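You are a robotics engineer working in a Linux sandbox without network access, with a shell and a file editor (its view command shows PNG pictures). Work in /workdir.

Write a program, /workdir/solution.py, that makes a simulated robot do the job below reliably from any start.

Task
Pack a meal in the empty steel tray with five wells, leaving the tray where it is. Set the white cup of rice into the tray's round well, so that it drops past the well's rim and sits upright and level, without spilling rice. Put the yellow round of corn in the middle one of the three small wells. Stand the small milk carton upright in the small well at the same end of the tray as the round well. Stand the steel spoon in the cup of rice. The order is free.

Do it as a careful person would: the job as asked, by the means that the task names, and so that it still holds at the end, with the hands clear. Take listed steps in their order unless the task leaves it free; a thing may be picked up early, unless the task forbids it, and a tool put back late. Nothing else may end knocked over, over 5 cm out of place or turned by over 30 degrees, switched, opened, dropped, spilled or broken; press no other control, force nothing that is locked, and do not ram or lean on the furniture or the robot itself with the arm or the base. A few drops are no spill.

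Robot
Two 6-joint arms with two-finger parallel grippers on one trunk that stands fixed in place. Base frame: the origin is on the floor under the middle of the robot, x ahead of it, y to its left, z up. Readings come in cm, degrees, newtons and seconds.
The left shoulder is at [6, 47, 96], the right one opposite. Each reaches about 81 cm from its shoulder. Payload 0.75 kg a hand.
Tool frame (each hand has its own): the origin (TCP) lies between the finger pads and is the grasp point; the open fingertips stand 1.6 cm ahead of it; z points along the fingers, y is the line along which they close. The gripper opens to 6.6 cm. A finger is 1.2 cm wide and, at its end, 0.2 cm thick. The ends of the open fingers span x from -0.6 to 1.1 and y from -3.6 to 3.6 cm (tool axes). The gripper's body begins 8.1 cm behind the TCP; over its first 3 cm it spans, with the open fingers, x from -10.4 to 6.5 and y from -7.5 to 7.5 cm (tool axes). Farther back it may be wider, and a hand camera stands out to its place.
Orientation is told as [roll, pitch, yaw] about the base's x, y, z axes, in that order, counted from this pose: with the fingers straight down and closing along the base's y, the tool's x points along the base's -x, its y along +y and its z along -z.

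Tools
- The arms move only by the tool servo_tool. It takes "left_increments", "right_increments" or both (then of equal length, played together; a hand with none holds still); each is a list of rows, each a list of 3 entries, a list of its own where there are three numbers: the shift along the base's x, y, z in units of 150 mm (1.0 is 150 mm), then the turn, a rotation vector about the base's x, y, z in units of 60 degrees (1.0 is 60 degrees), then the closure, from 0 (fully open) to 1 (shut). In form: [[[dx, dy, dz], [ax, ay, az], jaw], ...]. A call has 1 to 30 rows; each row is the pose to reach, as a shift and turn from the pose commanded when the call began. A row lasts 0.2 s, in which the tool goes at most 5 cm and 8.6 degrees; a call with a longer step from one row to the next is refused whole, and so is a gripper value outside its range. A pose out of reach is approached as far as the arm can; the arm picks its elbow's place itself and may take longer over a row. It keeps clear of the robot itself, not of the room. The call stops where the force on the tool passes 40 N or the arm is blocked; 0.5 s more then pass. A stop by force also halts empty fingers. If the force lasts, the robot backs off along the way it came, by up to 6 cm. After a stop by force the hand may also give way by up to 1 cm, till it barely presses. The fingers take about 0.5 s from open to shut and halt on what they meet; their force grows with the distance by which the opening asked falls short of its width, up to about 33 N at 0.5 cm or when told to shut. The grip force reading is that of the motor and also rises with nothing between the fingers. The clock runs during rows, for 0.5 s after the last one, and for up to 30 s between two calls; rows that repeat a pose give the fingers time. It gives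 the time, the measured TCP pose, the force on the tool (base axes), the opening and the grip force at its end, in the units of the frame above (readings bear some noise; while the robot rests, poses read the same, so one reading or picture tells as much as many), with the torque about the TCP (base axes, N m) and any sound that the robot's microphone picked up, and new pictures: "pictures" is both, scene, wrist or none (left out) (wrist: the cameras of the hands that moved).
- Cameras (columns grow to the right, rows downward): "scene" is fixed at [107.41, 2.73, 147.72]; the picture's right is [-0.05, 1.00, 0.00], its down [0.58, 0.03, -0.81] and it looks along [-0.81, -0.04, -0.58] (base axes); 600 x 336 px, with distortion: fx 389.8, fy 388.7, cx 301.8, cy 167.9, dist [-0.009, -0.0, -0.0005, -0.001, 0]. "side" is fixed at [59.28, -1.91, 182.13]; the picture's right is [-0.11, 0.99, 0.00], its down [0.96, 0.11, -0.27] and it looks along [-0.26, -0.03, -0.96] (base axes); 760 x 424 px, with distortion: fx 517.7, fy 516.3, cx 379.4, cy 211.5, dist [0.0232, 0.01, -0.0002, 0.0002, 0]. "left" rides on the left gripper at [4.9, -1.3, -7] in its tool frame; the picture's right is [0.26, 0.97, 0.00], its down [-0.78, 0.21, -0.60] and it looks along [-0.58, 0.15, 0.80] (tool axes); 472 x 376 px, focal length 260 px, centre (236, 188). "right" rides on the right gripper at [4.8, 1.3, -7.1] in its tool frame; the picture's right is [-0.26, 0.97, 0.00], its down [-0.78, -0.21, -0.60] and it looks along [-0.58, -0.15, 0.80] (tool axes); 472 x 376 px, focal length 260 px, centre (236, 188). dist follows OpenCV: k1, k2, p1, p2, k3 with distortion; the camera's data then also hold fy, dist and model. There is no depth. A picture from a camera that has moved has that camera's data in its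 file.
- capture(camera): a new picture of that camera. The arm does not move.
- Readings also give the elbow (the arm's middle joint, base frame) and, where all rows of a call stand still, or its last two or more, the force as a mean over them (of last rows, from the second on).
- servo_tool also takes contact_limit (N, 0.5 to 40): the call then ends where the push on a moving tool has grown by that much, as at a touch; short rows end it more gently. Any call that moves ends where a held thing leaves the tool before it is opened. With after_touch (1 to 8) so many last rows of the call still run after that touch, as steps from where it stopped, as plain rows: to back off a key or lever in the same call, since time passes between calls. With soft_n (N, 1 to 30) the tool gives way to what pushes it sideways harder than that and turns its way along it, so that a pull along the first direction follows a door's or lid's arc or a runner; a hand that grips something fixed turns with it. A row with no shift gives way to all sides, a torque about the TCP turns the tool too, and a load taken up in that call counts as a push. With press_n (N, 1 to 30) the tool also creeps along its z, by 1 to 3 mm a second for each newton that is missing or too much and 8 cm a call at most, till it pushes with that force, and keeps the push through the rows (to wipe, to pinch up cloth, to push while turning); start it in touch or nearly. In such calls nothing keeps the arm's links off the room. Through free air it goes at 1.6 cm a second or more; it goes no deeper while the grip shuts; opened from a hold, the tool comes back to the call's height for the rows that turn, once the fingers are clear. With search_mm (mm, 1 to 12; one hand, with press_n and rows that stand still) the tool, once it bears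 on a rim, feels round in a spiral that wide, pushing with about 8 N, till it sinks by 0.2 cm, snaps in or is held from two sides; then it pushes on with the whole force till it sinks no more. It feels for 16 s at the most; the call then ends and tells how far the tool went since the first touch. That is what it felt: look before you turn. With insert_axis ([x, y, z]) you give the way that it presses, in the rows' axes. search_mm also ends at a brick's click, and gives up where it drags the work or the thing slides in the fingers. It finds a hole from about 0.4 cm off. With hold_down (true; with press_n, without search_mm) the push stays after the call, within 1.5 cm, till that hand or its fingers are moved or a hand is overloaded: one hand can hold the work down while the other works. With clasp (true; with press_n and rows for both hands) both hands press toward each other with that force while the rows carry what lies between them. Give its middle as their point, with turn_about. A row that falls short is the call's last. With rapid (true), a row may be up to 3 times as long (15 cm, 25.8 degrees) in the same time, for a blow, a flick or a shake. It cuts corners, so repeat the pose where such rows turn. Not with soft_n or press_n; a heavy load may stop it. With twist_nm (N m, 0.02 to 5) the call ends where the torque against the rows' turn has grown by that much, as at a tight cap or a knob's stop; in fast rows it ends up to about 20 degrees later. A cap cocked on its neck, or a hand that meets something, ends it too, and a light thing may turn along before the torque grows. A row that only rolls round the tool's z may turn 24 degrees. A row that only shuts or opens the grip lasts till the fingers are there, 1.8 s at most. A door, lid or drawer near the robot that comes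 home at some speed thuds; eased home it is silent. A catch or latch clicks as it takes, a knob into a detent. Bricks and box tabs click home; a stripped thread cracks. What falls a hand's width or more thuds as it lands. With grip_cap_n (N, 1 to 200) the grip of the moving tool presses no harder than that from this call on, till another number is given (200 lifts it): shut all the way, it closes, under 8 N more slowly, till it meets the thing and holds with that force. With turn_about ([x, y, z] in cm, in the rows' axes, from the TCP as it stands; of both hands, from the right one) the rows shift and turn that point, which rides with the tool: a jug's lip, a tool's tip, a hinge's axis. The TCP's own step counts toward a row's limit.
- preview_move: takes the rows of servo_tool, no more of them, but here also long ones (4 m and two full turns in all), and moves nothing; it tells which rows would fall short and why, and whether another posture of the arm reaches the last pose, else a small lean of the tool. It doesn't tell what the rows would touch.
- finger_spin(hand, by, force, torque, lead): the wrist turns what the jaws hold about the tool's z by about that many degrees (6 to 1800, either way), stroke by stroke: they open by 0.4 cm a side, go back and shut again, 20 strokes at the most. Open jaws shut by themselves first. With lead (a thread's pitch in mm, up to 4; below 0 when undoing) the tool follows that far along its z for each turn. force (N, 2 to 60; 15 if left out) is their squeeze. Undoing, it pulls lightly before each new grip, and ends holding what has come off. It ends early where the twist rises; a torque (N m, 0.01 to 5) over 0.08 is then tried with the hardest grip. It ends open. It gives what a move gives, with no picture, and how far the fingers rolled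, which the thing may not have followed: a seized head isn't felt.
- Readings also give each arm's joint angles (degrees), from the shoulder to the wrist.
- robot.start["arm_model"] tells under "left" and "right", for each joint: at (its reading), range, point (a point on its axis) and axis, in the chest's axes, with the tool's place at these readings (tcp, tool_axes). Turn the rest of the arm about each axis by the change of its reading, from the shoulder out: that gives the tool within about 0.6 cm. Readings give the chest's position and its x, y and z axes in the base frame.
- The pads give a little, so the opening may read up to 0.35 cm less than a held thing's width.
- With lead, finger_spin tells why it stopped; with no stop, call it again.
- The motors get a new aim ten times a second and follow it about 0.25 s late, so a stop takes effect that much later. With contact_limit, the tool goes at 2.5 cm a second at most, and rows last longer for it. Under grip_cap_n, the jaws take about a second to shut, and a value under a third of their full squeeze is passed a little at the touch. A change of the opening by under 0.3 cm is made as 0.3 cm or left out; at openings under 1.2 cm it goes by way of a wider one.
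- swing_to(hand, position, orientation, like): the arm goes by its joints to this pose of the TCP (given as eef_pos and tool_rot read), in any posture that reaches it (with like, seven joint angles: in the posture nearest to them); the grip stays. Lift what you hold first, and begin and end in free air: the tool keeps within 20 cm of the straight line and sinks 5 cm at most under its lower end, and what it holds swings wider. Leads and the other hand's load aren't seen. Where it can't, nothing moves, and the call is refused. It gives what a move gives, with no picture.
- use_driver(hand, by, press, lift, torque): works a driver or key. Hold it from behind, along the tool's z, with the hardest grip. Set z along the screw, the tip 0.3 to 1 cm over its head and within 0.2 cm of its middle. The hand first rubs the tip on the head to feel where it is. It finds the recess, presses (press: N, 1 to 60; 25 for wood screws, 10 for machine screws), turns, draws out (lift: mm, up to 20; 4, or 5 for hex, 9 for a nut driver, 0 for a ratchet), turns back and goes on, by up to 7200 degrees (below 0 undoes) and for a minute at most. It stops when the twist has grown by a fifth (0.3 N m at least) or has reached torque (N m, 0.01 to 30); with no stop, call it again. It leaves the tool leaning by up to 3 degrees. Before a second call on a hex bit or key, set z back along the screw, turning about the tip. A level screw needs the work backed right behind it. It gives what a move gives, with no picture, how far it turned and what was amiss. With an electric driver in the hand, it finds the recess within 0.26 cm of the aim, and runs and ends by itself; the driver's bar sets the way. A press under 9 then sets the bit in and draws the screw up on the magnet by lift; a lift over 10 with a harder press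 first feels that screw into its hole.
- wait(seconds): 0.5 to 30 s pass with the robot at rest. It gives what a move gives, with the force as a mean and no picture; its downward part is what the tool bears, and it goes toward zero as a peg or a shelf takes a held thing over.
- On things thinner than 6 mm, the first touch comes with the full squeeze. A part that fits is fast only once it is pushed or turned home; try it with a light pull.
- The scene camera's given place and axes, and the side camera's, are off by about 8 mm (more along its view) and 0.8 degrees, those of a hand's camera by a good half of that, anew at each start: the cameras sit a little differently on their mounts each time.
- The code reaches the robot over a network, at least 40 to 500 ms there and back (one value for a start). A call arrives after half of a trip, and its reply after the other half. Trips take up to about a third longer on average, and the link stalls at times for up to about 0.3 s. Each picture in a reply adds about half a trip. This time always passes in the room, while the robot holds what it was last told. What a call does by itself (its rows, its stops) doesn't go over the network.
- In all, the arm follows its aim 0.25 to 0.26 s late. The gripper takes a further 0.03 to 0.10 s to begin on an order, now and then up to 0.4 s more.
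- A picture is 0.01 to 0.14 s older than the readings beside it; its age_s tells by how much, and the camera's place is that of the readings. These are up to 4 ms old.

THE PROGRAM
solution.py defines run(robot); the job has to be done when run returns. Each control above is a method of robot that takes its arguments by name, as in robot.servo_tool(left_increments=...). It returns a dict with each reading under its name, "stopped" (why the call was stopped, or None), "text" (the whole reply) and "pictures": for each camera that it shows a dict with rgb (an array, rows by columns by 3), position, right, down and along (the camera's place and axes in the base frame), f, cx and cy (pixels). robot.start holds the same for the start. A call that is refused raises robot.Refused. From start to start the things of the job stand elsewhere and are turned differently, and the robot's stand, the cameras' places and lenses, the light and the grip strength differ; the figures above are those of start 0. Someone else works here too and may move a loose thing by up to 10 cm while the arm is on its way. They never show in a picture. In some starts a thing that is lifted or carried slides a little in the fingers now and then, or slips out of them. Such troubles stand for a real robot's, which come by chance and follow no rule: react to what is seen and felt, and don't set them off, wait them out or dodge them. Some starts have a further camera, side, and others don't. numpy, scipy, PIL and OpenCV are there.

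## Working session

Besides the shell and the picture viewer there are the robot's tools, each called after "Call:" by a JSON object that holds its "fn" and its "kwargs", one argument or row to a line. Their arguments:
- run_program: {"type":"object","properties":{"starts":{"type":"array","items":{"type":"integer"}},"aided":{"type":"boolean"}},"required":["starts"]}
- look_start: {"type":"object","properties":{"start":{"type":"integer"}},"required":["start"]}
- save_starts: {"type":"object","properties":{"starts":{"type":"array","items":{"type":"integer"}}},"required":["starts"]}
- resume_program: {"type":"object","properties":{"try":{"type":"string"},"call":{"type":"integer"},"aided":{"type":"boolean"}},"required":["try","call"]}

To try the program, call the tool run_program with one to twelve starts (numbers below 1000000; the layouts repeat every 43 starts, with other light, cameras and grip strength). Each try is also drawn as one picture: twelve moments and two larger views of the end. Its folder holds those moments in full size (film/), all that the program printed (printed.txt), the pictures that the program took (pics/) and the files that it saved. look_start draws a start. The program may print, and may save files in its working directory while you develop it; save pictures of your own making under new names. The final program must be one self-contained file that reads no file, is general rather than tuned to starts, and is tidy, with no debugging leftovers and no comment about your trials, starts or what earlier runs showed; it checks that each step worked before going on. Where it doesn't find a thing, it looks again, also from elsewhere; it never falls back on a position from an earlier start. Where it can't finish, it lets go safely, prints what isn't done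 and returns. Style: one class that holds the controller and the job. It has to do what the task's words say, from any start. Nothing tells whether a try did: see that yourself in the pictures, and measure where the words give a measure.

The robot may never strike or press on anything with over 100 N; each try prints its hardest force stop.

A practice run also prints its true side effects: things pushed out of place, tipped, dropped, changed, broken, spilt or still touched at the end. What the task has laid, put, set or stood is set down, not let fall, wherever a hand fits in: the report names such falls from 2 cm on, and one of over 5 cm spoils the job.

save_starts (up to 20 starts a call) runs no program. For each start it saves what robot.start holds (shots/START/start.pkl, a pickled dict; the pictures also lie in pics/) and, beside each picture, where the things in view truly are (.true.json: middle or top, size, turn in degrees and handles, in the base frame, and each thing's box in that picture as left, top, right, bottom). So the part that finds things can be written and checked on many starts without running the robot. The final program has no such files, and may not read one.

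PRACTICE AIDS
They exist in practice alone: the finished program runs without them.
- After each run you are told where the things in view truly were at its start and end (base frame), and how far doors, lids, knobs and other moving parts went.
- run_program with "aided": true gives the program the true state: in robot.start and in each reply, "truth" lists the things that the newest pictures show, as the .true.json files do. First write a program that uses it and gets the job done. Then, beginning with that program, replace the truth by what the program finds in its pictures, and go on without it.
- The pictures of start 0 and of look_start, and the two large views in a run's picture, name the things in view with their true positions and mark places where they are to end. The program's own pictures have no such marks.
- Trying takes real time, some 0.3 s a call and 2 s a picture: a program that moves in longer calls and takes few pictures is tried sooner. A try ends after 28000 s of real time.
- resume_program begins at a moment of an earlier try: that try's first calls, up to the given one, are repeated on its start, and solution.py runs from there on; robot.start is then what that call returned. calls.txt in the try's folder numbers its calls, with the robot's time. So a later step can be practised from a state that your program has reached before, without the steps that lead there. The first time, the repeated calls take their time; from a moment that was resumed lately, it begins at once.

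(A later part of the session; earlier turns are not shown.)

```bash
cd /workdir && ls && cat build.sh && wc -l src/*.py && cat src/1_geometry.py src/2_shapes.py
```

```text
__pycache__
build.sh
cam.py
crops.py
dv.py
err.pkl
fit.py
harness.py
lib.py
m2.py
meal.py
mont.py
mount.pkl
pics
runs
shots
show.sh
sil.py
solution.py
src
start0
summ.py
t1.py
t10.py
t11.py
t12.py
t13.py
t14.py
t15.py
t16.py
t17.py
t18.py
t19.py
t2.py
t3.py
t4.py
t5.py
t6.py
t7.py
t8.py
t9.py
v
cd /workdir; cat src/*.py > meal.py
  191 src/1_geometry.py
  150 src/2_shapes.py
  186 src/3_pictures.py
  329 src/4_control.py
  134 src/5_job.py
  129 src/6_plan.py
   98 src/7_act.py
 1217 total
"""Packs a meal: cup of rice, corn and milk carton into their wells, the spoon into the cup.

Lengths are in cm, angles in degrees, poses are 4x4 matrices in the base frame.
Things are found by fitting their known shapes to the edges and colours of the pictures.
Every picture of the tray also calibrates the cameras and the arms' joint readings.
"""
from types import SimpleNamespace as Record

import cv2
import numpy as np
from scipy.spatial.transform import Rotation

HANDS = ("left", "right")
COUNTER = 85.0


# ---------------------------------------------------------------- poses

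def shift(x=0.0, y=0.0, z=0.0):
    xyz = np.stack(np.broadcast_arrays(x, y, z), -1)
    pose = np.tile(np.eye(4), xyz.shape[:-1] + (1, 1))
    pose[..., :3, 3] = xyz
    return pose


def spin(axis, angle):
    angle = np.radians(angle)
    i, j = {"x": (1, 2), "y": (2, 0), "z": (0, 1)}[axis]
    pose = np.tile(np.eye(4), np.shape(angle) + (1, 1))
    pose[..., i, i] = pose[..., j, j] = np.cos(angle)
    pose[..., j, i] = np.sin(angle)
    pose[..., i, j] = -np.sin(angle)
    return pose


def pose_of(six):
    """Pose from a shift and a rotation vector."""
    six = np.asarray(six, float)
    pose = shift(*np.moveaxis(six[..., :3], -1, 0))
    turns = Rotation.from_rotvec(np.radians(six[..., 3:]).reshape(-1, 3))
    pose[..., :3, :3] = turns.as_matrix().reshape(six.shape[:-1] + (3, 3))
    return pose


def step_between(a, b):
    """Shift and rotation vector, in base axes, that take pose a to pose b."""
    turn = b[..., :3, :3] @ np.swapaxes(a[..., :3, :3], -1, -2)
    vector = Rotation.from_matrix(turn.reshape(-1, 3, 3)).as_rotvec()
    return np.concatenate([b[..., :3, 3] - a[..., :3, 3],
                           np.degrees(vector).reshape(turn.shape[:-1])], -1)


def stepped(pose, six):
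    """The inverse of step_between: turn a pose about its own origin and shift it."""
    step = pose_of(six)
    moved = step @ pose
    moved[..., :3, 3] = pose[..., :3, 3] + step[..., :3, 3]
    return moved


def inverse(pose):
    return np.linalg.inv(pose)


def carry(pose, points):
    return points @ np.swapaxes(pose[..., :3, :3], -1, -2) + pose[..., None, :3, 3]


def standing(x, y, yaw=0.0, z=COUNTER):
    return shift(x, y, z) @ spin("z", yaw)


def yaw_of(pose):
    return np.degrees(np.arctan2(pose[..., 1, 0], pose[..., 0, 0]))


def angle_from_up(direction):
    return np.degrees(np.arccos(np.clip(direction[..., 2], -1, 1)))


def wrap(angle):
    return (angle + 180) % 360 - 180


def norm(vectors):
    return np.linalg.norm(vectors, axis=-1)


def grid(*axes):
    """All combinations of the values, as one flat array for each axis."""
    return [a.ravel() for a in np.meshgrid(*axes, indexing="ij")]


# ---------------------------------------------------------------- the arms

SHOULDER = {"left": np.array([6.0, 47.0, 96.0]), "right": np.array([6.0, -47.0, 96.0])}
MIRROR = {"left": -1, "right": 1}
UPPER_ARM, FOREARM, HAND, ELBOW_CRANK = 30.59, 30.0, 20.0, 78.69
REACH = UPPER_ARM + FOREARM
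JOINTS_LOW = np.array([-120, -100, 5, -115, 10, -168])
JOINTS_HIGH = np.array([120, 66, 175, 115, 121, 168])
POINTING_DOWN = spin("y", 180)
OPENING = 6.6
FINGERTIP = np.array([0.37, 0.0, 1.55])


def other_hand(hand):
    return HANDS[hand == "left"]


def backed(tool, distance):
    return tool @ shift(z=-np.asarray(distance))


def lifted(pose, height):
    return shift(z=height) @ pose


def pointing(azimuth, tilt, roll=0.0):
    """Tool orientation whose fingers lean by tilt from straight down toward azimuth."""
    return spin("z", azimuth) @ spin("y", -np.asarray(tilt)) @ POINTING_DOWN @ spin("z", roll)


def forward(hand, joints):
    """Poses of the elbow, the wrist and the tool."""
    q = np.moveaxis(joints, -1, 0)
    m = MIRROR[hand]
    elbow = (shift(*SHOULDER[hand]) @ spin("z", m * q[0]) @ spin("y", q[1] - ELBOW_CRANK)
             @ shift(UPPER_ARM))
    wrist = elbow @ spin("y", q[2] - 90 + ELBOW_CRANK) @ shift(FOREARM)
    tool = (wrist @ spin("x", m * q[3]) @ spin("y", q[4]) @ spin("x", m * q[5])
            @ shift(HAND) @ spin("y", 90))
    return elbow, wrist, tool


def wrist_point(tool):
    return tool[..., :3, 3] - HAND * tool[..., :3, 2]


def joints_for(hand, tool):
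    """Joint angles for tool poses, and the reach that is to spare (below 0: not reachable)."""
    w = wrist_point(tool) - SHOULDER[hand]
    d = np.clip(norm(w), 1.0, REACH - 1e-3)
    azimuth = np.degrees(np.arctan2(w[..., 1], w[..., 0]))
    rise = np.arcsin(w[..., 2] / norm(w)) + np.arccos(
        (UPPER_ARM ** 2 + d ** 2 - FOREARM ** 2) / (2 * UPPER_ARM * d))
    bend = np.arccos((d ** 2 - UPPER_ARM ** 2 - FOREARM ** 2) / (2 * UPPER_ARM * FOREARM))
    r = spin("y", np.degrees(rise - bend)) @ spin("z", -azimuth) @ tool @ spin("y", -90)
    m = MIRROR[hand]
    joints = np.stack([m * azimuth, ELBOW_CRANK - np.degrees(rise),
                       np.degrees(bend) + 90 - ELBOW_CRANK,
                       m * np.degrees(np.arctan2(r[..., 1, 0], -r[..., 2, 0])),
                       np.degrees(np.arccos(np.clip(r[..., 0, 0], -1, 1))),
                       m * np.degrees(np.arctan2(r[..., 0, 1], r[..., 0, 2]))], -1)
    inside = np.minimum(joints - JOINTS_LOW, JOINTS_HIGH - joints).min(-1)
    return joints, np.minimum(REACH - 0.4 - norm(w), inside / 4)


def block(xs, ys, zs):
    return np.stack(grid(xs, ys, zs), -1)


def finger_points(width, side):
    """Corners of one finger's sections, from its tip back to the gripper's body."""
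    rows = []
    for back in (0, 0.7, 1.4, 2.2, 3, 4, 5, 6.5, 8):
        flare = min(back, 6.5)
        xs = np.linspace(-0.12 - 0.37 * flare, 0.85 + 0.2 * flare + 0.03 * flare ** 2, 2 + (back > 2))
        ys = side * (width / 2 + np.array([0.1 * back, 0.25 + 0.42 * flare]))
        rows.append(block(xs, ys, [FINGERTIP[2] - back]))
    return np.vstack(rows)


HAND_PARTS = [block([-2.5, 0, 2.5], np.linspace(-7.8, 7.8, 8), [-8.1, -10.5]),    # rail
              block([4, 6.6], [-2.8, 0, 2.8], [-7.2, -9.7]),                      # camera
              block([-10.6, -8, -5.5], [-2.7, 0, 2.7], [-10.5, -14.5]),           # motor
              block([-3.2, 3.2], [-3.2, 3.2], [-12.5, -15, -17.5, -20])]          # wrist


def finger_edges(width):
    """The edges of the fingers' ends that the hand's own camera sees."""
    lines = []
    for side in (-1, 1):
        y = width / 2
        for a, b in (((-0.11, y, 1.556), (0.84, y, 1.556)),
                     ((-0.11, y, 1.556), (-1.2, y + 0.28, -1.444)),
                     ((0.84, y + 0.24, 1.556), (1.445, y + 1.54, -1.444))):
            lines.append(line_edge(np.multiply(a, (1, side, 1)), np.multiply(b, (1, side, 1)), 0.2))
    return np.vstack(lines)


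# ---------------------------------------------------------------- shapes
# An edge is an array of rows (point, direction) in the thing's own frame, whose origin is
# the middle of its base.

def line_edge(a, b, step=0.4):
    a, b = np.asarray(a, float), np.asarray(b, float)
    count = max(1, round(norm(b - a) / step))
    points = a + (np.arange(count)[:, None] + 0.5) / count * (b - a)
    return np.hstack([points, np.tile((b - a) / norm(b - a), (count, 1))])


def oval_edge(x, y, z, a, b, step=0.4, start=0.0, end=360.0):
    count = max(1, round(np.radians(end - start) * (a + b) / 2 / step))
    t = np.radians(start + (np.arange(count) + 0.5) / count * (end - start))
    along = np.stack([-a * np.sin(t), b * np.cos(t), 0 * t], -1)
    points = np.stack([x + a * np.cos(t), y + b * np.sin(t), z + 0 * t], -1)
    return np.hstack([points, along / norm(along)[:, None]])


def rounded_edge(x, y, half_x, half_y, radius, z, step=0.6):
    parts = []
    corners = np.array([(1, 1), (-1, 1), (-1, -1), (1, -1)]) * (half_x - radius, half_y - radius)
    for k, out in enumerate(np.array([(0, 1), (-1, 0), (0, -1), (1, 0)]) * radius):
        a, b = corners[k] + (x, y), corners[(k + 1) % 4] + (x, y)
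        parts.append(oval_edge(*a, z, radius, radius, step, 90 * k, 90 * k + 90))
        if norm(b - a) > step:
            parts.append(line_edge((*(a + out), z), (*(b + out), z), step))
    return np.vstack(parts)


TRAY_HALF = (10.8, 14.8)
TRAY_LIP, TRAY_DECK, TRAY_FLOOR = 4.6, 4.3, 0.3
WELLS = {"round": (4.6, -8.6, 5.05, 5.05, 5.05),        # x, y, half sizes and corner radius
         "middle": (-5.4, 0.0, 4.3, 4.3, 1.9),          # of each well's mouth
         "corner": (-5.4, -9.3, 4.3, 4.4, 1.9),
         "spare": (-5.4, 9.3, 4.3, 4.4, 1.9),
         "large": (4.6, 5.4, 5.1, 8.3, 1.9)}
WELL_TAPER = 0.25
TRAY_EDGES = np.vstack([rounded_edge(*well, TRAY_DECK) for well in WELLS.values()]
                       + [rounded_edge(0, 0, *TRAY_HALF, 1.8, 4.5)])

CUP_HEIGHT, CUP_INSIDE, CUP_FLANGE, CUP_BASE = 7.0, 4.05, 5.4, 3.4
CORN_HEIGHT, CORN_RADIUS = 3.6, 2.4
CARTON = np.array([4.0, 3.2, 9.5])
SPOON_END = 7.6                 # the bowl's tip lies at +x, the handle's end at -x
THINGS = ("corn", "cup", "carton", "spoon")

CUP_EDGES = np.vstack([oval_edge(0, 0, CUP_HEIGHT, CUP_INSIDE, CUP_INSIDE),
                       oval_edge(0, 0, CUP_HEIGHT - 0.2, CUP_FLANGE, CUP_FLANGE)])
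CORN_EDGES = np.vstack([oval_edge(0, 0, z, r, r, 0.3) for z in (0, CORN_HEIGHT) for r in (1.12, 2.33)])
CARTON_CORNERS = block((-0.5, 0.5), (-0.5, 0.5), (0, 1)) * CARTON
CARTON_EDGES = np.vstack([line_edge(a, b, 0.25 if a[2] == b[2] > 0 else 0.5)
                          for k, a in enumerate(CARTON_CORNERS) for b in CARTON_CORNERS[:k] if (a != b).sum() == 1])
SPOON_EDGES = np.vstack([oval_edge(5.0, 0, 0.75, 2.62, 1.78, 0.25, -165, 165),
                         line_edge((-7.5, -0.6, 0.2), (-7.5, 0.6, 0.2), 0.25),
                         *(line_edge((-7.3, side * 0.7, 0.2), (2.2, side * 0.3, 0.65)) for side in (-1, 1))])

# What is bolted to the counter, as boxes from the near corner of the cup sealer's foot.
SEALER = np.array([((0, -22, 0), (33, 0, 2.8)), ((0, -37.5, 0), (20.5, -20, 13.5)),
                   ((23.5, -20.5, 0), (33, -1.5, 22))])
FIXTURES = np.vstack([SEALER, [((-3, -28, 2), (0, -23, 6)), ((24.5, -19, 21), (33.5, -3, 31)),
                               ((7.5, -16, 12), (24.5, -6, 27)), ((9.5, -13, 27), (17.5, -9, 37)),
                               ((9.5, -17, 36.5), (13.5, -5, 40.5)),
                               ((0, 63, 0), (8.5, 75, 2.5)), ((7.5, 60.5, 0), (30.5, 77.5, 15.5))]])
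COUNTER_FRONT = -21.5


def slab_distance(across, along):
    return np.hypot(np.maximum(across, 0), np.maximum(along, 0)) + np.minimum(np.maximum(across, along), 0)


def rounded_distance(p, x, y, half_x, half_y, radius):
    return slab_distance(abs(p[..., 0] - x) - half_x + radius, abs(p[..., 1] - y) - half_y + radius) - radius


def box_distance(p, low, high):
    out = np.maximum(low - p, p - high)
    return slab_distance(slab_distance(out[..., 0], out[..., 1]), out[..., 2])


def tray_distance(p):
    z = p[..., 2]
    mouth = np.min([rounded_distance(p, *well) for well in WELLS.values()], 0)
    to_wall = -mouth - WELL_TAPER * np.clip(TRAY_DECK - z, 0, None)
    inside = np.minimum(slab_distance(to_wall, z - TRAY_DECK), z - TRAY_FLOOR)
    outline = rounded_distance(p, 0, 0, *TRAY_HALF, 1.8)
    return np.where(mouth < 0, inside, slab_distance(outline, z - np.where(outline > -0.8, TRAY_LIP, TRAY_DECK)))


def distance_to(name, p):
    """Signed distance from points, given in a thing's own frame, to that thing."""
    if name == "tray":
        return tray_distance(p)
    if name == "carton":
        return box_distance(p, CARTON * (-0.5, -0.5, 0), CARTON * (0.5, 0.5, 1))
    if name == "spoon":
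        return np.minimum(box_distance(p, (-SPOON_END, -0.6, 0), (2.4, 0.6, 0.7)),
                          box_distance(p, (2.4, -1.8, 0), (SPOON_END, 1.8, 0.8)))
    r, z = norm(p[..., :2]), p[..., 2]
    if name == "corn":
        return slab_distance(r - CORN_RADIUS, abs(z - CORN_HEIGHT / 2) - CORN_HEIGHT / 2)
    wall = slab_distance(abs(r - CUP_BASE + 0.1 - 0.125 * z) - 0.12, abs(z - 3.5) - 3.5)
    flange = slab_distance(np.maximum(CUP_INSIDE - r, r - CUP_FLANGE), abs(z - 6.4) - 0.6)
    return np.minimum(np.minimum(wall, flange), slab_distance(r - CUP_BASE, abs(z - 1.5) - 1.5))


def hull_points(name):
    """Points on a thing's surface, in its own frame."""
    if name == "carton":
        return block((-2, 2), (-1.6, 1.6), np.linspace(0, CARTON[2], 5))
    if name == "spoon":
        return np.vstack([block(np.linspace(-SPOON_END, SPOON_END, 9), [0], [0.3]), block([5], (-1.8, 1.8), [0.3])])
    rings = ((CUP_BASE, 0), (3.8, 3), (CUP_FLANGE, 6.5)) if name == "cup" else ((CORN_RADIUS, 0), (CORN_RADIUS, CORN_HEIGHT))
    return np.vstack([oval_edge(0, 0, z, r, r, 1.5)[:, :3] for r, z in rings])


def own_edges(name, eye):
    """A thing's edges that it doesn't hide itself from an eye in its own frame."""
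    if name in ("cup", "spoon"):
        return CUP_EDGES if name == "cup" else SPOON_EDGES
    edge = CARTON_EDGES
    if name == "corn":
        spread = np.arccos(CORN_RADIUS / max(norm(eye[:2]), CORN_RADIUS))
        sides = [CORN_RADIUS * np.array([np.cos(a), np.sin(a)])
                 for a in np.arctan2(eye[1], eye[0]) + np.array([-spread, spread])]
        edge = np.vstack([CORN_EDGES, *(line_edge((*p, 0), (*p, CORN_HEIGHT), 0.3) for p in sides)])
    toward = eye - edge[:, :3]
    return edge[distance_to(name, edge[:, :3] + 0.7 * toward / norm(toward)[:, None]) > -0.03]


def coloured_points(name, eye):
    """Points that are yellow on the corn or blue on the carton, and face an eye in its own frame."""
    if name == "corn":
        points = np.vstack([oval_edge(0, 0, z, r, r, 0.8)[:, :3]
                            for z, r in ((0, 1.7), (1.2, CORN_RADIUS), (2.4, CORN_RADIUS), (CORN_HEIGHT, 1.7))])
    else:
        points = block(np.linspace(-1.4, 1.4, 5), (-1.6, 1.6), (0.5, 1.5, 2.5))
    toward = eye - points
    return points[distance_to(name, points + toward / norm(toward)[:, None]) > 0.25]


def first_part(name, edge):
    """Splits a thing's edges in two parts, both of which must show for it to be believed."""
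    if name == "spoon":
        return edge[:, 0] > 2.3
    if name == "cup":
        return norm(edge[:, :2]) < 4.7
    return abs(edge[:, 3]) > 0.7
```

```bash
cd /workdir && cat src/3_pictures.py src/4_control.py
```

```text
# ---------------------------------------------------------------- pictures
# A view is a record of one picture: its lens, its camera's pose and the maps drawn from it.

def camera_pose(picture):
    u, _, v = np.linalg.svd(np.array([picture[k] for k in ("right", "down", "along")], float).T)
    pose = shift(*picture["position"])
    pose[:3, :3] = u @ v
    return pose


def make_view(name, picture):
    rgb = np.asarray(picture["rgb"])[..., :3].astype(np.float32) / 255
    smooth = cv2.GaussianBlur(np.sqrt(rgb + 0.02), (0, 0), 0.8)
    gx, gy = cv2.Sobel(smooth, -1, 1, 0) / 8, cv2.Sobel(smooth, -1, 0, 1) / 8
    # Edges are kept with their angle doubled, so that it doesn't matter which side is brighter.
    edges = np.dstack([(gx * gx - gy * gy).mean(2), (2 * gx * gy).mean(2)])
    strength = np.sqrt(norm(edges)) + 1e-6
    angle = np.arctan2(edges[..., 1], edges[..., 0]) / 2
    faint = 0.004 + 1.5 * np.percentile(strength[rgb.min(2) < 0.95], 40)
    crest = cv2.Canny(*((strength * f(angle) * 1e4).astype(np.int16) for f in (np.cos, np.sin)),
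                      faint * 4e3, faint * 6e3, L2gradient=True) > 0
    lines = edges * (crest / (strength ** 2 + faint ** 2))[..., None]
    return Record(name=name, rgb=rgb, edges=edges, lines=lines.astype(np.float32), faint=faint,
                  given=camera_pose(picture), pose=camera_pose(picture),
                  focal=np.array([picture["f"], picture.get("fy", picture["f"])], float),
                  centre=np.array([picture["cx"], picture["cy"]], float),
                  lens=picture.get("dist", (0,) * 5), free=np.ones(rgb.shape[:2], np.float32))


def colour_mask(view, colour):
    """How surely each pixel has this colour, from 0 to 1."""
    hue, saturation, value = cv2.split(cv2.cvtColor(view.rgb, cv2.COLOR_RGB2HSV))
    middle, spread, least = {"orange": (10, 14, 0.45), "yellow": (50, 14, 0.3), "blue": (213, 18, 0.38)}[colour]
    return (np.clip((spread - abs(wrap(hue - middle))) / 4 + 0.5, 0, 1)
            * np.clip((saturation - least) / 0.15 + 0.5, 0, 1) * np.clip(value / 0.05 - 2, 0, 1))


def project(view, points):
    """Pixels and depths of points in the base frame."""
    p = (points - view.pose[:3, 3]) @ view.pose[:3, :3]
    depth = np.maximum(p[..., 2], 0.05)
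    x, y = p[..., 0] / depth, p[..., 1] / depth
    if any(view.lens):
        k1, k2, p1, p2, k3 = view.lens
        r2 = np.minimum(x * x + y * y, 2.0)
        gain = 1 + r2 * (k1 + r2 * (k2 + r2 * k3))
        x, y = (x * gain + 2 * p1 * x * y + p2 * (r2 + 2 * x * x),
                y * gain + 2 * p2 * x * y + p1 * (r2 + 2 * y * y))
    return np.stack([x, y], -1) * view.focal + view.centre, depth


def sample(image, pixels):
    """The image's values at the pixels; zero outside it."""
    shape = pixels.shape[:-1]
    count = int(np.prod(shape))
    padded = np.zeros((count // 1024 + 1, 1024, 2), np.float32)
    padded.reshape(-1, 2)[:count] = np.clip(pixels.reshape(-1, 2), -9999, 9999)
    values = cv2.remap(image, padded, None, cv2.INTER_LINEAR)
    return values.reshape(-1, *image.shape[2:])[:count].reshape(shape + image.shape[2:])


def cover(view, points, margin=0):
    """Marks the outline of the points as hidden in the view."""
    pixels, depth = project(view, points)
    pixels = np.clip(pixels[depth > 1.5], -3000, 3000).astype(np.int32)
    if len(pixels) > 2:
        outline = cv2.convexHull(pixels)
        cv2.fillConvexPoly(view.free, outline, 0)
        if margin:
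            cv2.polylines(view.free, [outline], True, 0, 2 * margin)


def project_edges(view, pose, edge):
    """Base points, pixels, depths and unit normals in the picture of a thing's edges."""
    points = carry(pose, edge[:, :3])
    pixels, depth = project(view, points)
    along = project(view, carry(pose, edge[:, :3] + 0.02 * edge[:, 3:]))[0] - pixels
    along /= norm(along)[..., None] + 1e-9
    return points, pixels, depth, np.stack([along[..., 1], -along[..., 0]], -1)


def doubled(normal):
    x, y = normal[..., 0], normal[..., 1]
    return np.stack([x * x - y * y, 2 * x * y], -1)


def pixels_per_cm(view, pose):
    return view.focal[0] / norm(pose[..., :3, 3].reshape(-1, 3).mean(0) - view.pose[:3, 3])


def edge_support(view, poses, edge, slack):
    """For each pose and edge point: its agreement with the picture, and whether it is in sight."""
    blur = float(np.clip(slack * pixels_per_cm(view, poses), 1.0, 12.0))
    field = cv2.GaussianBlur(view.lines * view.free[..., None], (0, 0), blur) * 2.5 * blur
    field /= np.maximum(norm(field), 1)[..., None]
    _, pixels, _, normal = project_edges(view, poses, edge)
    values = sample(np.dstack([field, view.free]), pixels)
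    return (values[..., :2] * doubled(normal)).sum(-1), values[..., 2]


def fit_edges(sights, pose, covariance, slacks, start=None):
    """Moves a pose, within its covariance, till the edges of each (view, edge) lie on the picture's.

    Returns the step (as for stepped) and its covariance. slacks are the widths, in cm, within
    which edges are sought, round by round.
    """
    step = np.zeros(6) if start is None else np.array(start, float)
    prior = np.linalg.inv(covariance + 1e-8 * np.eye(6))
    offsets = np.linspace(-2.5, 2.5, 31)
    window = np.exp(-offsets ** 2 / 2)
    for slack in np.repeat(slacks, 3):
        now = stepped(pose, step)
        information, pull = prior.copy(), -prior @ step
        for view, edge in sights:
            points, pixels, depth, normal = project_edges(view, now, edge)
            width = np.maximum(slack * view.focal[0] / depth, 1.0)
            probes = pixels[:, None] + (width[:, None] * offsets)[..., None] * normal[:, None]
            square = np.maximum((sample(view.edges, probes) * doubled(normal)[:, None]).sum(-1), 0)
            clear = 2 * view.faint
            response = square / (np.sqrt(square) + 2 * clear) / clear * window * sample(view.free, probes)
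            miss = width * (response @ offsets) / (response.sum(1) + 1e-9)
            found = response.sum(1) / window.sum() * np.sqrt(width)
            weight = found / (found + 0.5) * sample(view.free, pixels) / (3 * width ** 2)
            ray = (points - view.pose[:3, 3]) @ view.pose[:3, :3] / depth[:, None]
            across = np.column_stack([normal, -(normal * ray[:, :2]).sum(1)]) @ view.pose[:3, :3].T
            across *= view.focal[0] / depth[:, None]
            slope = np.hstack([across, np.radians(np.cross(points - now[:3, 3], across))])
            information += slope.T @ (slope * weight[:, None])
            pull += slope.T @ (weight * miss)
        step = step + 1.3 * np.linalg.solve(information, pull)
    return step, np.linalg.inv(information)


def scatter(covariance, count):
    """Steps that fill a covariance, the first of them zero."""
    values, axes = np.linalg.eigh(covariance)
    draws = np.random.default_rng(0).standard_normal((count, 6))
    draws[0] = 0
    return draws * np.sqrt(np.maximum(values, 0)) @ axes.T


CELL = 0.25
MAP_X, MAP_Y = np.meshgrid(np.arange(22, 92, CELL), np.arange(-62, 54, CELL), indexing="ij")


def map_points(z):
    return np.dstack([MAP_X, MAP_Y, np.full_like(MAP_X, z)])


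def edge_map(view, z):
    """The view's edges laid out on the level plane at height z, and what of it is in sight."""
    pixels, _ = project(view, map_points(z))
    free = sample(cv2.erode(view.free, np.ones((5, 5)), borderValue=0), pixels)
    source = cv2.GaussianBlur(np.sqrt(view.rgb + 0.02), (0, 0), 0.7)
    flat = sample(source, pixels)
    gx, gy = cv2.Sobel(flat, -1, 0, 1) / 8, cv2.Sobel(flat, -1, 1, 0) / 8
    edges = np.dstack([(gx * gx - gy * gy).mean(2), (2 * gx * gy).mean(2)])
    return edges * (free / (norm(edges) + (2 * view.faint) ** 2))[..., None], free


def match_map(field, edge, yaws, slack):
    """Agreement of a flat outline with an edge map, for each yaw and cell."""
    field = cv2.GaussianBlur(field.astype(np.float32), (0, 0), slack / CELL)
    half = int(norm(edge[:, :2]).max() / CELL) + 2
    scores = []
    for yaw in yaws:
        turn = spin("z", yaw)[:2, :2]
        cells = np.round(edge[:, :2] @ turn.T / CELL).astype(int) + half
        pattern = np.zeros((2 * half + 1, 2 * half + 1, 2), np.float32)
        np.add.at(pattern, tuple(cells.T), -doubled(edge[:, 3:5] @ turn.T) / len(edge))
        scores.append(sum(cv2.filter2D(field[..., k], -1, pattern[..., k], borderType=cv2.BORDER_CONSTANT)
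                          for k in (0, 1)))
    return np.array(scores)


def peaks(scores, yaws, count, apart):
    """The best cells of match_map that lie apart: (x, y, yaw, score) for each."""
    best, which = scores.max(0), scores.argmax(0)
    found = []
    for _ in range(count):
        cell = np.unravel_index(best.argmax(), best.shape)
        found.append((MAP_X[cell], MAP_Y[cell], yaws[which[cell]], best[cell]))
        best[np.hypot(MAP_X - MAP_X[cell], MAP_Y - MAP_Y[cell]) < apart] = -np.inf
    return found


# ---------------------------------------------------------------- the robot and the job

class Setback(Exception):
    """A step did not work out; the job goes on from a fresh look."""


# Unknowns of the calibration, six to a block, with the spread that each has at first.
UNKNOWNS = {"tray": (2, 2, 0.01, 0.01, 0.01, 3),
            "scene": (1, 1, 1, 0.7, 0.7, 0.7), "side": (1, 1, 1, 0.7, 0.7, 0.7),
            **{(hand, "joints"): (1.1, 1.1, 1.1, 2, 2.5, 2) for hand in HANDS},
            **{(hand, "mount"): (0.4, 0.4, 0.4, 0.4, 0.4, 0.4) for hand in HANDS},
            **{(name, "play"): (0.1, 0.1, 0.1, 0.2, 0.2, 0.2) for name in HANDS},
            **{(name, "play"): (0.1, 0.1, 0.1, 0.05, 0.05, 0.05) for name in ("scene", "side")}}
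BLOCK = {key: slice(6 * i, 6 * i + 6) for i, key in enumerate(UNKNOWNS)}
SPREAD = np.concatenate(list(UNKNOWNS.values()))

COLOURS = {"corn": "yellow", "carton": "blue"}
# How far a standing thing may be from a guess of its pose.
ON_COUNTER = {"cup": (0.6, 0.6, 0.05, 0.1, 0.1, 0.1), "corn": (0.6, 0.6, 0.05, 0.1, 0.1, 0.1),
              "carton": (0.6, 0.6, 0.05, 0.1, 0.1, 8), "spoon": (0.5, 0.5, 0.05, 0.1, 0.1, 3)}

WELL_OF = {"corn": "middle", "cup": "round", "carton": "corner"}
# How each thing is held: the height of the pinch, the opening on the way there, the squeeze,
# the widths that tell of a sound grip, and how much wider the fingers go to let go.
GRIP = {"corn": Record(height=2.7, approach=OPENING, force=5, width=4.8, least=4.0, most=5.2, release=0.7),
        "cup": Record(height=6.1, approach=3.8, force=25, width=1.5, least=0.8, most=2.2, release=1.6),
        "carton": Record(height=8.0, approach=OPENING, force=6, width=4.0, least=2.7, most=4.4, release=1.6),
        "spoon": Record(approach=2.8, force=25, width=1.1, least=0.45, most=1.7, release=1.8)}
PINCH = np.array([0.33, 0.0, 0.75])     # the middle of the fingers' hold, in the tool frame
CUP_PINCH = 4.5                         # from the cup's axis
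LOOK_DISTANCE = 10.0
LIFT = 7.0
SPOON_LEAN, SPOON_FOOT = 18.0, 0.6


class Absent:
    def __init__(self, poses, name):
        self.poses, self.name = poses, name

    def __enter__(self):
        self.pose = self.poses.pop(self.name, None)

    def __exit__(self, *_):
        if self.pose is not None:
            self.poses[self.name] = self.pose


class MealPacker:
    def __init__(self, robot):
        self.robot = robot
        self.readings = dict(robot.start)
        pictures = robot.start["pictures"]
        self.fixed_cameras = [name for name in ("scene", "side") if name in pictures]
        self.mount = {h: inverse(self.read_pose(h)) @ camera_pose(pictures[h]) for h in HANDS}
        self.blank_view = {h: make_view(h, pictures[h]) for h in HANDS}      # in the tool frame
        for hand, view in self.blank_view.items():
            view.pose = self.mount[hand]
            for side in (-1, 1):
                cover(view, finger_points(OPENING, side), 10)
        self.aim = {h: self.read_pose(h) for h in HANDS}
        self.closure = {h: 1 - self.width(h) / OPENING for h in HANDS}
        self.state = np.zeros(len(SPREAD))
        self.covariance = np.diag(SPREAD ** 2)
        self.tray_found_at = None
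        self.station = None         # the near corner of the cup sealer's foot
        self.poses = {}             # where the things stand
        self.parked = set()
        self.held = {}              # hand: (name, the thing's pose in the tool frame)

    # ------------------------------------------------------------ readings

    def read_pose(self, hand):
        roll, pitch, yaw = self.readings[f"{hand}_tool_rot"]
        return (shift(*self.readings[f"{hand}_eef_pos"])
                @ spin("z", yaw) @ spin("y", pitch) @ spin("x", roll) @ POINTING_DOWN)

    def joints(self, hand):
        return np.delete(np.array(self.readings[f"{hand}_joint angles"], float), 2)

    def width(self, hand):
        return self.readings[f"{hand}_grip_width"]

    def corrected(self, hand, read, joints, state):
        """Where a tool truly is that reads this pose at these joint angles."""
        true = forward(hand, joints + state[..., BLOCK[hand, "joints"]])[2]
        return stepped(true @ inverse(forward(hand, joints)[2]) @ read, state[..., BLOCK[hand, "play"]])

    def tool(self, hand):
        return self.corrected(hand, self.read_pose(hand), self.joints(hand), self.state)

    # ------------------------------------------------------------ calibration

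    def tray_pose(self, state):
        return stepped(self.tray_found_at, state[..., BLOCK["tray"]])

    def view_tool(self, view, state):
        return self.corrected(view.name, view.given @ inverse(self.mount[view.name]), view.joints, state)

    def view_pose(self, view, state):
        if view.name not in HANDS:
            return stepped(view.given, state[..., BLOCK[view.name]] + state[..., BLOCK[view.name, "play"]])
        error = shift(*FINGERTIP) @ pose_of(state[..., BLOCK[view.name, "mount"]]) @ shift(*-FINGERTIP)
        return self.view_tool(view, state) @ error @ self.mount[view.name]

    def forget(self, key):
        part = BLOCK[key]
        self.state[part] = 0
        self.covariance[part] = self.covariance[:, part] = 0
        self.covariance[part, part] = np.diag(SPREAD[part] ** 2)

    def calibrate(self, view, edge, pose_at, least):
        """Kalman update from a thing of known pose in the view; tells how well its edges fit."""
        states = self.state + 0.01 * np.vstack([np.zeros(len(SPREAD)), np.eye(len(SPREAD))])
        cameras, things = self.view_pose(view, states), pose_at(states)
        view.pose, pose = cameras[0], things[0]
        slope = step_between(pose, view.pose @ inverse(cameras[1:]) @ things[1:]).T / 0.01
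        spread = slope @ self.covariance @ slope.T + 1e-6 * np.eye(6)
        size = np.sqrt(np.linalg.eigvalsh(spread[:3, :3])[-1])
        slack = np.clip(size / 4, 0.1, 0.5)
        steps = scatter(2 * spread, 4000 if size > 0.8 else 600)
        support, in_sight = np.mean(edge_support(view, stepped(pose, steps), edge[::2], slack), -1)
        view.in_sight = in_sight[0]
        if in_sight[0] < (0.35 if size > 0.8 else 0.15):
            return None
        fits = [fit_edges([(view, edge)], pose, spread, (slack, slack / 2, 0.06, 0.04), steps[k])
                for k in np.argsort(-support)[:5 if size > 0.8 else 2]]
        support, in_sight = np.mean(edge_support(view, stepped(pose, np.array([f[0] for f in fits])), edge, 0.08), -1)
        step, left = fits[support.argmax()]
        quality = support.max() / max(in_sight[support.argmax()], 0.1)
        view.surprise = np.sqrt(step @ np.linalg.solve(spread, step))
        if quality > least and view.surprise < 6:
            gain = self.covariance @ slope.T @ np.linalg.inv(spread)
            self.state = self.state + gain @ step
            self.covariance = self.covariance - gain @ (spread - left) @ gain.T
            view.pose = self.view_pose(view, self.state)
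        return quality

    def place_view(self, view, fingers=False):
        """Sets the view's camera pose, as well as the open fingers and the tray in it allow."""
        self.forget((view.name, "play"))
        if fingers and view.name in HANDS:
            free, view.free = view.free, np.ones_like(view.free)
            view.finger_quality = self.calibrate(view, finger_edges(OPENING), lambda states: self.view_tool(view, states), 0.4)
            view.free = free
        if self.tray_found_at is not None:
            view.quality = self.calibrate(view, TRAY_EDGES, self.tray_pose, 0.3)
            self.poses["tray"] = self.tray_pose(self.state)

    def recalibrate(self, views):
        """Goes over the views once more, from the present estimate and with none of its certainty."""
        estimate, self.covariance = self.state.copy(), np.diag(SPREAD ** 2)
        for view in views:
            self.place_view(view, True)
        self.state = self.state - self.covariance @ (estimate / SPREAD ** 2)
        for view in views:
            self.place_view(view)

    def take_view(self, name, fingers=False):
        view = make_view(name, self.robot.capture(camera=name)["pictures"][name])
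        if name in HANDS:
            view.joints = self.joints(name)
        view.pose = self.view_pose(view, self.state)
        self.cover_robot(view)
        self.place_view(view, fingers)
        return view

    def cover_robot(self, view):
        for hand in HANDS:
            tool = self.tool(hand)
            for side in (-1, 1):
                cover(view, carry(tool, finger_points(self.width(hand), side)), 4)
            if hand != view.name:
                for part in HAND_PARTS:
                    cover(view, carry(tool, part), 5)
                elbow, wrist, _ = forward(hand, self.joints(hand))
                cube = block(*[(-3.5, 3.5)] * 3)
                for a, b in ((SHOULDER[hand], elbow[:3, 3]), (elbow[:3, 3], wrist[:3, 3])):
                    cover(view, np.vstack([a + cube, b + cube]), 3)

    # ------------------------------------------------------------ free room

    def distance(self, points, skip=()):
        """From points to the nearest of the counter, its fixtures and the things on it."""
        flat = points.reshape(-1, 3)
        nearest = np.full(len(flat), 99.0) if "counter" in skip else flat[:, 2] - COUNTER
        if self.station is None:
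            nearest = np.minimum(nearest - 11, box_distance(flat, (50, -70, 0), (200, -28, 130)))
        else:
            for low, high in FIXTURES + self.station:
                near = np.flatnonzero(((flat > low - 9) & (flat < high + 9)).all(1))
                nearest[near] = np.minimum(nearest[near], box_distance(flat[near], low, high))
        for name, pose in self.poses.items():
            if name not in skip:
                near = np.flatnonzero(abs(flat - pose[:3, 3]).max(1) < (26 if name == "tray" else 16))
                nearest[near] = np.minimum(nearest[near], distance_to(name, carry(inverse(pose), flat[near])))
        return nearest.reshape(points.shape[:-1])

    def body_room(self, hand, tools):
        """Room around the gripper's body and the forearm, the other hand counted in."""
        elbow, wrist, _ = forward(hand, joints_for(hand, tools)[0])
        arm = elbow[:, None, :3, 3] + np.linspace(0.4, 1, 5)[:, None] * (wrist - elbow)[:, None, :3, 3]
        points = np.concatenate([carry(tools, np.vstack(HAND_PARTS)), arm], 1)
        other = self.tool(other_hand(hand))
        to_other = box_distance(carry(inverse(other), points), (-12, -9, -26), (8, 9, 3))
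        room = np.minimum(self.distance(points), to_other)
        room[:, -arm.shape[1]:] -= 4.5
        return room.min(1)

    def finger_room(self, tools, width, skip=()):
        points = np.vstack([finger_points(width, side) for side in (-1, 1)])
        return self.distance(carry(tools, points), skip).min(1)

    def room(self, hand, tools):
        """Room around the hand as it is now, with what it holds."""
        room = np.minimum(self.body_room(hand, tools), self.finger_room(tools, self.width(hand)))
        if hand in self.held:
            name, in_hand = self.held[hand]
            room = np.minimum(room, self.distance(carry(tools @ in_hand, hull_points(name))).min(1))
        return room

    # ------------------------------------------------------------ motion

    def servo(self, hand, aims, **options):
        """Plays the aims as rows, and raises Setback where the robot stops short."""
        for first in range(0, len(aims), 25):
            part = aims[first:first + 25]
            rows = [[list(s[:3] / 15), list(s[3:] / 60), float(self.closure[hand])]
                    for s in step_between(self.aim[hand], part)]
            reply = self.robot.servo_tool(**{f"{hand}_increments": rows}, **options)
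            self.readings.update(reply)
            self.aim[hand] = self.read_pose(hand) if reply["stopped"] else part[-1]
            if reply["stopped"]:
                raise Setback(f"the {hand} arm stopped: {reply['stopped']}")

    def play(self, hand, path, pace):
        """Follows a finely sampled path, gently at its ends, at up to pace cm a row."""
        steps = step_between(path[:-1], path[1:])
        effort = np.maximum(norm(steps[:, :3]) / pace, norm(steps[:, 3:]) / (2 * pace))
        effort = np.concatenate([[0], np.cumsum(effort)])
        count = int(effort[-1]) + (3 if effort[-1] > 1 else 1)
        speed = np.minimum(np.minimum(np.arange(1, count + 1), np.arange(count, 0, -1)), 3 if count > 4 else 1)
        marks = np.interp(np.cumsum(speed) / speed.sum() * effort[-1], effort, np.arange(len(path)))
        index = np.minimum(marks.astype(int), len(steps) - 1)
        aims = stepped(path[index], steps[index] * (marks - index)[:, None])
        self.servo(hand, np.concatenate([aims, path[-1:]]))

    def route(self, hand, start, goal, level):
        """Tool poses from start to goal over what is in the way. level: only turn about the vertical."""
        def leg(a, b, count):
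            share = np.linspace(0, 1, count)[:, None]
            if level:
                tools = stepped(a, share * step_between(a, b))
            else:
                qa, qb = joints_for(hand, a)[0], joints_for(hand, b)[0]
                tools = forward(hand, qa + share * (qb - qa))[2]
            tools[:, :3, 3] = wrist_point(a) + share * (wrist_point(b) - wrist_point(a)) + HAND * tools[:, :3, 2]
            return tools

        best, best_score = None, -np.inf
        for k, height in enumerate([0] + list(max(start[2, 3], goal[2, 3]) + np.array([0, 2, 4, 7, 10, 15, 21]))):
            a, b = (self.above(hand, end, height - end[2, 3]) if height > end[2, 3] else end for end in (start, goal))
            path = np.concatenate([leg(start, a, 8), leg(a, b, 50), leg(b, goal, 8)])
            room = self.room(hand, path)
            ends = min(room[0], room[-1], 1.0)
            score = min(room[8:-8].min(), 3.0) + 2 * min(room.min() - ends, 0) - 0.05 * k
            score += min(joints_for(hand, path)[1].min() + 1, 0)
            if score > best_score:
                best, best_score = path, score
        return best, best_score

    def travel(self, hand, goal, pace=3.5):
        """A long move through free air; it ends within a centimetre or two of the goal."""
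        self.forget((hand, "play"))
        self.parked.discard(hand)
        level = hand in self.held and self.held[hand][0] != "spoon"
        path, score = self.route(hand, self.tool(hand), goal, level)
        if score < 0.3:
            raise Setback(f"no free way for the {hand} arm")
        path = forward(hand, joints_for(hand, path)[0] - self.state[BLOCK[hand, "joints"]])[2]
        # The soft joints leave the tool low after a rise and high after a descent.
        share = np.linspace(0, 1, len(path))[:, None]
        lead = np.maximum(1 - 6 * share, 0) * step_between(path[0], self.aim[hand])
        lead[:, 2] += np.interp(share[:, 0], (0, 0.1, 0.85, 1), (0, 1.2, 1.2, 0))
        self.play(hand, self.within_reach(hand, stepped(path, lead)), pace)
        lead = step_between(self.read_pose(hand), self.aim[hand])
        self.aim[hand] = stepped(self.read_pose(hand), np.clip(lead, (-1, -1, -2.5, -4, -4, -4), (1, 1, 3, 4, 4, 4)))

    def within_reach(self, hand, tools, spare=0.3):
        """Draws tool poses in, at their own height, till the arm has this much reach to spare."""
        x, y, z = np.moveaxis(wrist_point(tools) - SHOULDER[hand], -1, 0)
        excess = np.maximum(1 - np.sqrt(np.maximum((REACH - spare) ** 2 - z * z, 1)) / np.hypot(x, y), 0)
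        return shift(-x * excess, -y * excess) @ tools

    def creep(self, hand, goal, tries=1, within=0.15, pace=1.5):
        """A short straight move by what is missing to the goal, made again while it falls short."""
        for attempt in range(tries):
            missing = step_between(self.tool(hand), goal)
            if attempt and norm(missing[:3]) < within and norm(missing[3:]) < 12 * within:
                break
            path = stepped(self.aim[hand], np.linspace(0, 1, 12)[:, None] * missing)
            self.play(hand, self.within_reach(hand, path), pace)

    def grip(self, hand, opening, force=200):
        self.closure[hand] = float(np.clip(1 - opening / OPENING, 0, 1))
        self.servo(hand, np.array([self.aim[hand]] * 3), grip_cap_n=force)

    def vantage(self, hand, points, distance, direction):
        """A free tool pose whose camera sees the points from about that far, along about that direction."""
        tools = pointing(*grid(np.arange(-180, 180, 15), (-20, -10, 0, 15, 30, 45), np.arange(-180, 180, 30)))
        sight = tools[:, :3, :3] @ self.mount[hand][:3, :3] @ (0, -0.25, 0.97)
        tools[:, :3, 3] = points.mean(0) - distance * sight - tools[:, :3, :3] @ self.mount[hand][:3, 3]
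        joints, spare = joints_for(hand, tools)
        blank = self.blank_view[hand]
        seen = sample(blank.free, project(blank, carry(inverse(tools), points))[0]).mean(1)
        score = (sight @ direction / norm(direction) + 0.7 * seen + 0.02 * np.minimum(spare, 3)
                 - 0.0003 * abs(joints - self.joints(hand)).sum(1))
        order = [k for k in np.argsort(-score) if spare[k] > 1 and sight[k, 2] < -0.45][:60]
        if order:
            for tool in tools[order][self.room(hand, tools[order]) > 3][:5]:
                if self.route(hand, self.tool(hand), tool, False)[1] > 0.5:
                    return tool
        return None

    def park(self, hand):
        if hand not in self.parked:
            m = MIRROR[hand]
            self.travel(hand, shift(27, -m * 33, 114) @ pointing(m * 50, 0))
            self.parked.add(hand)
```

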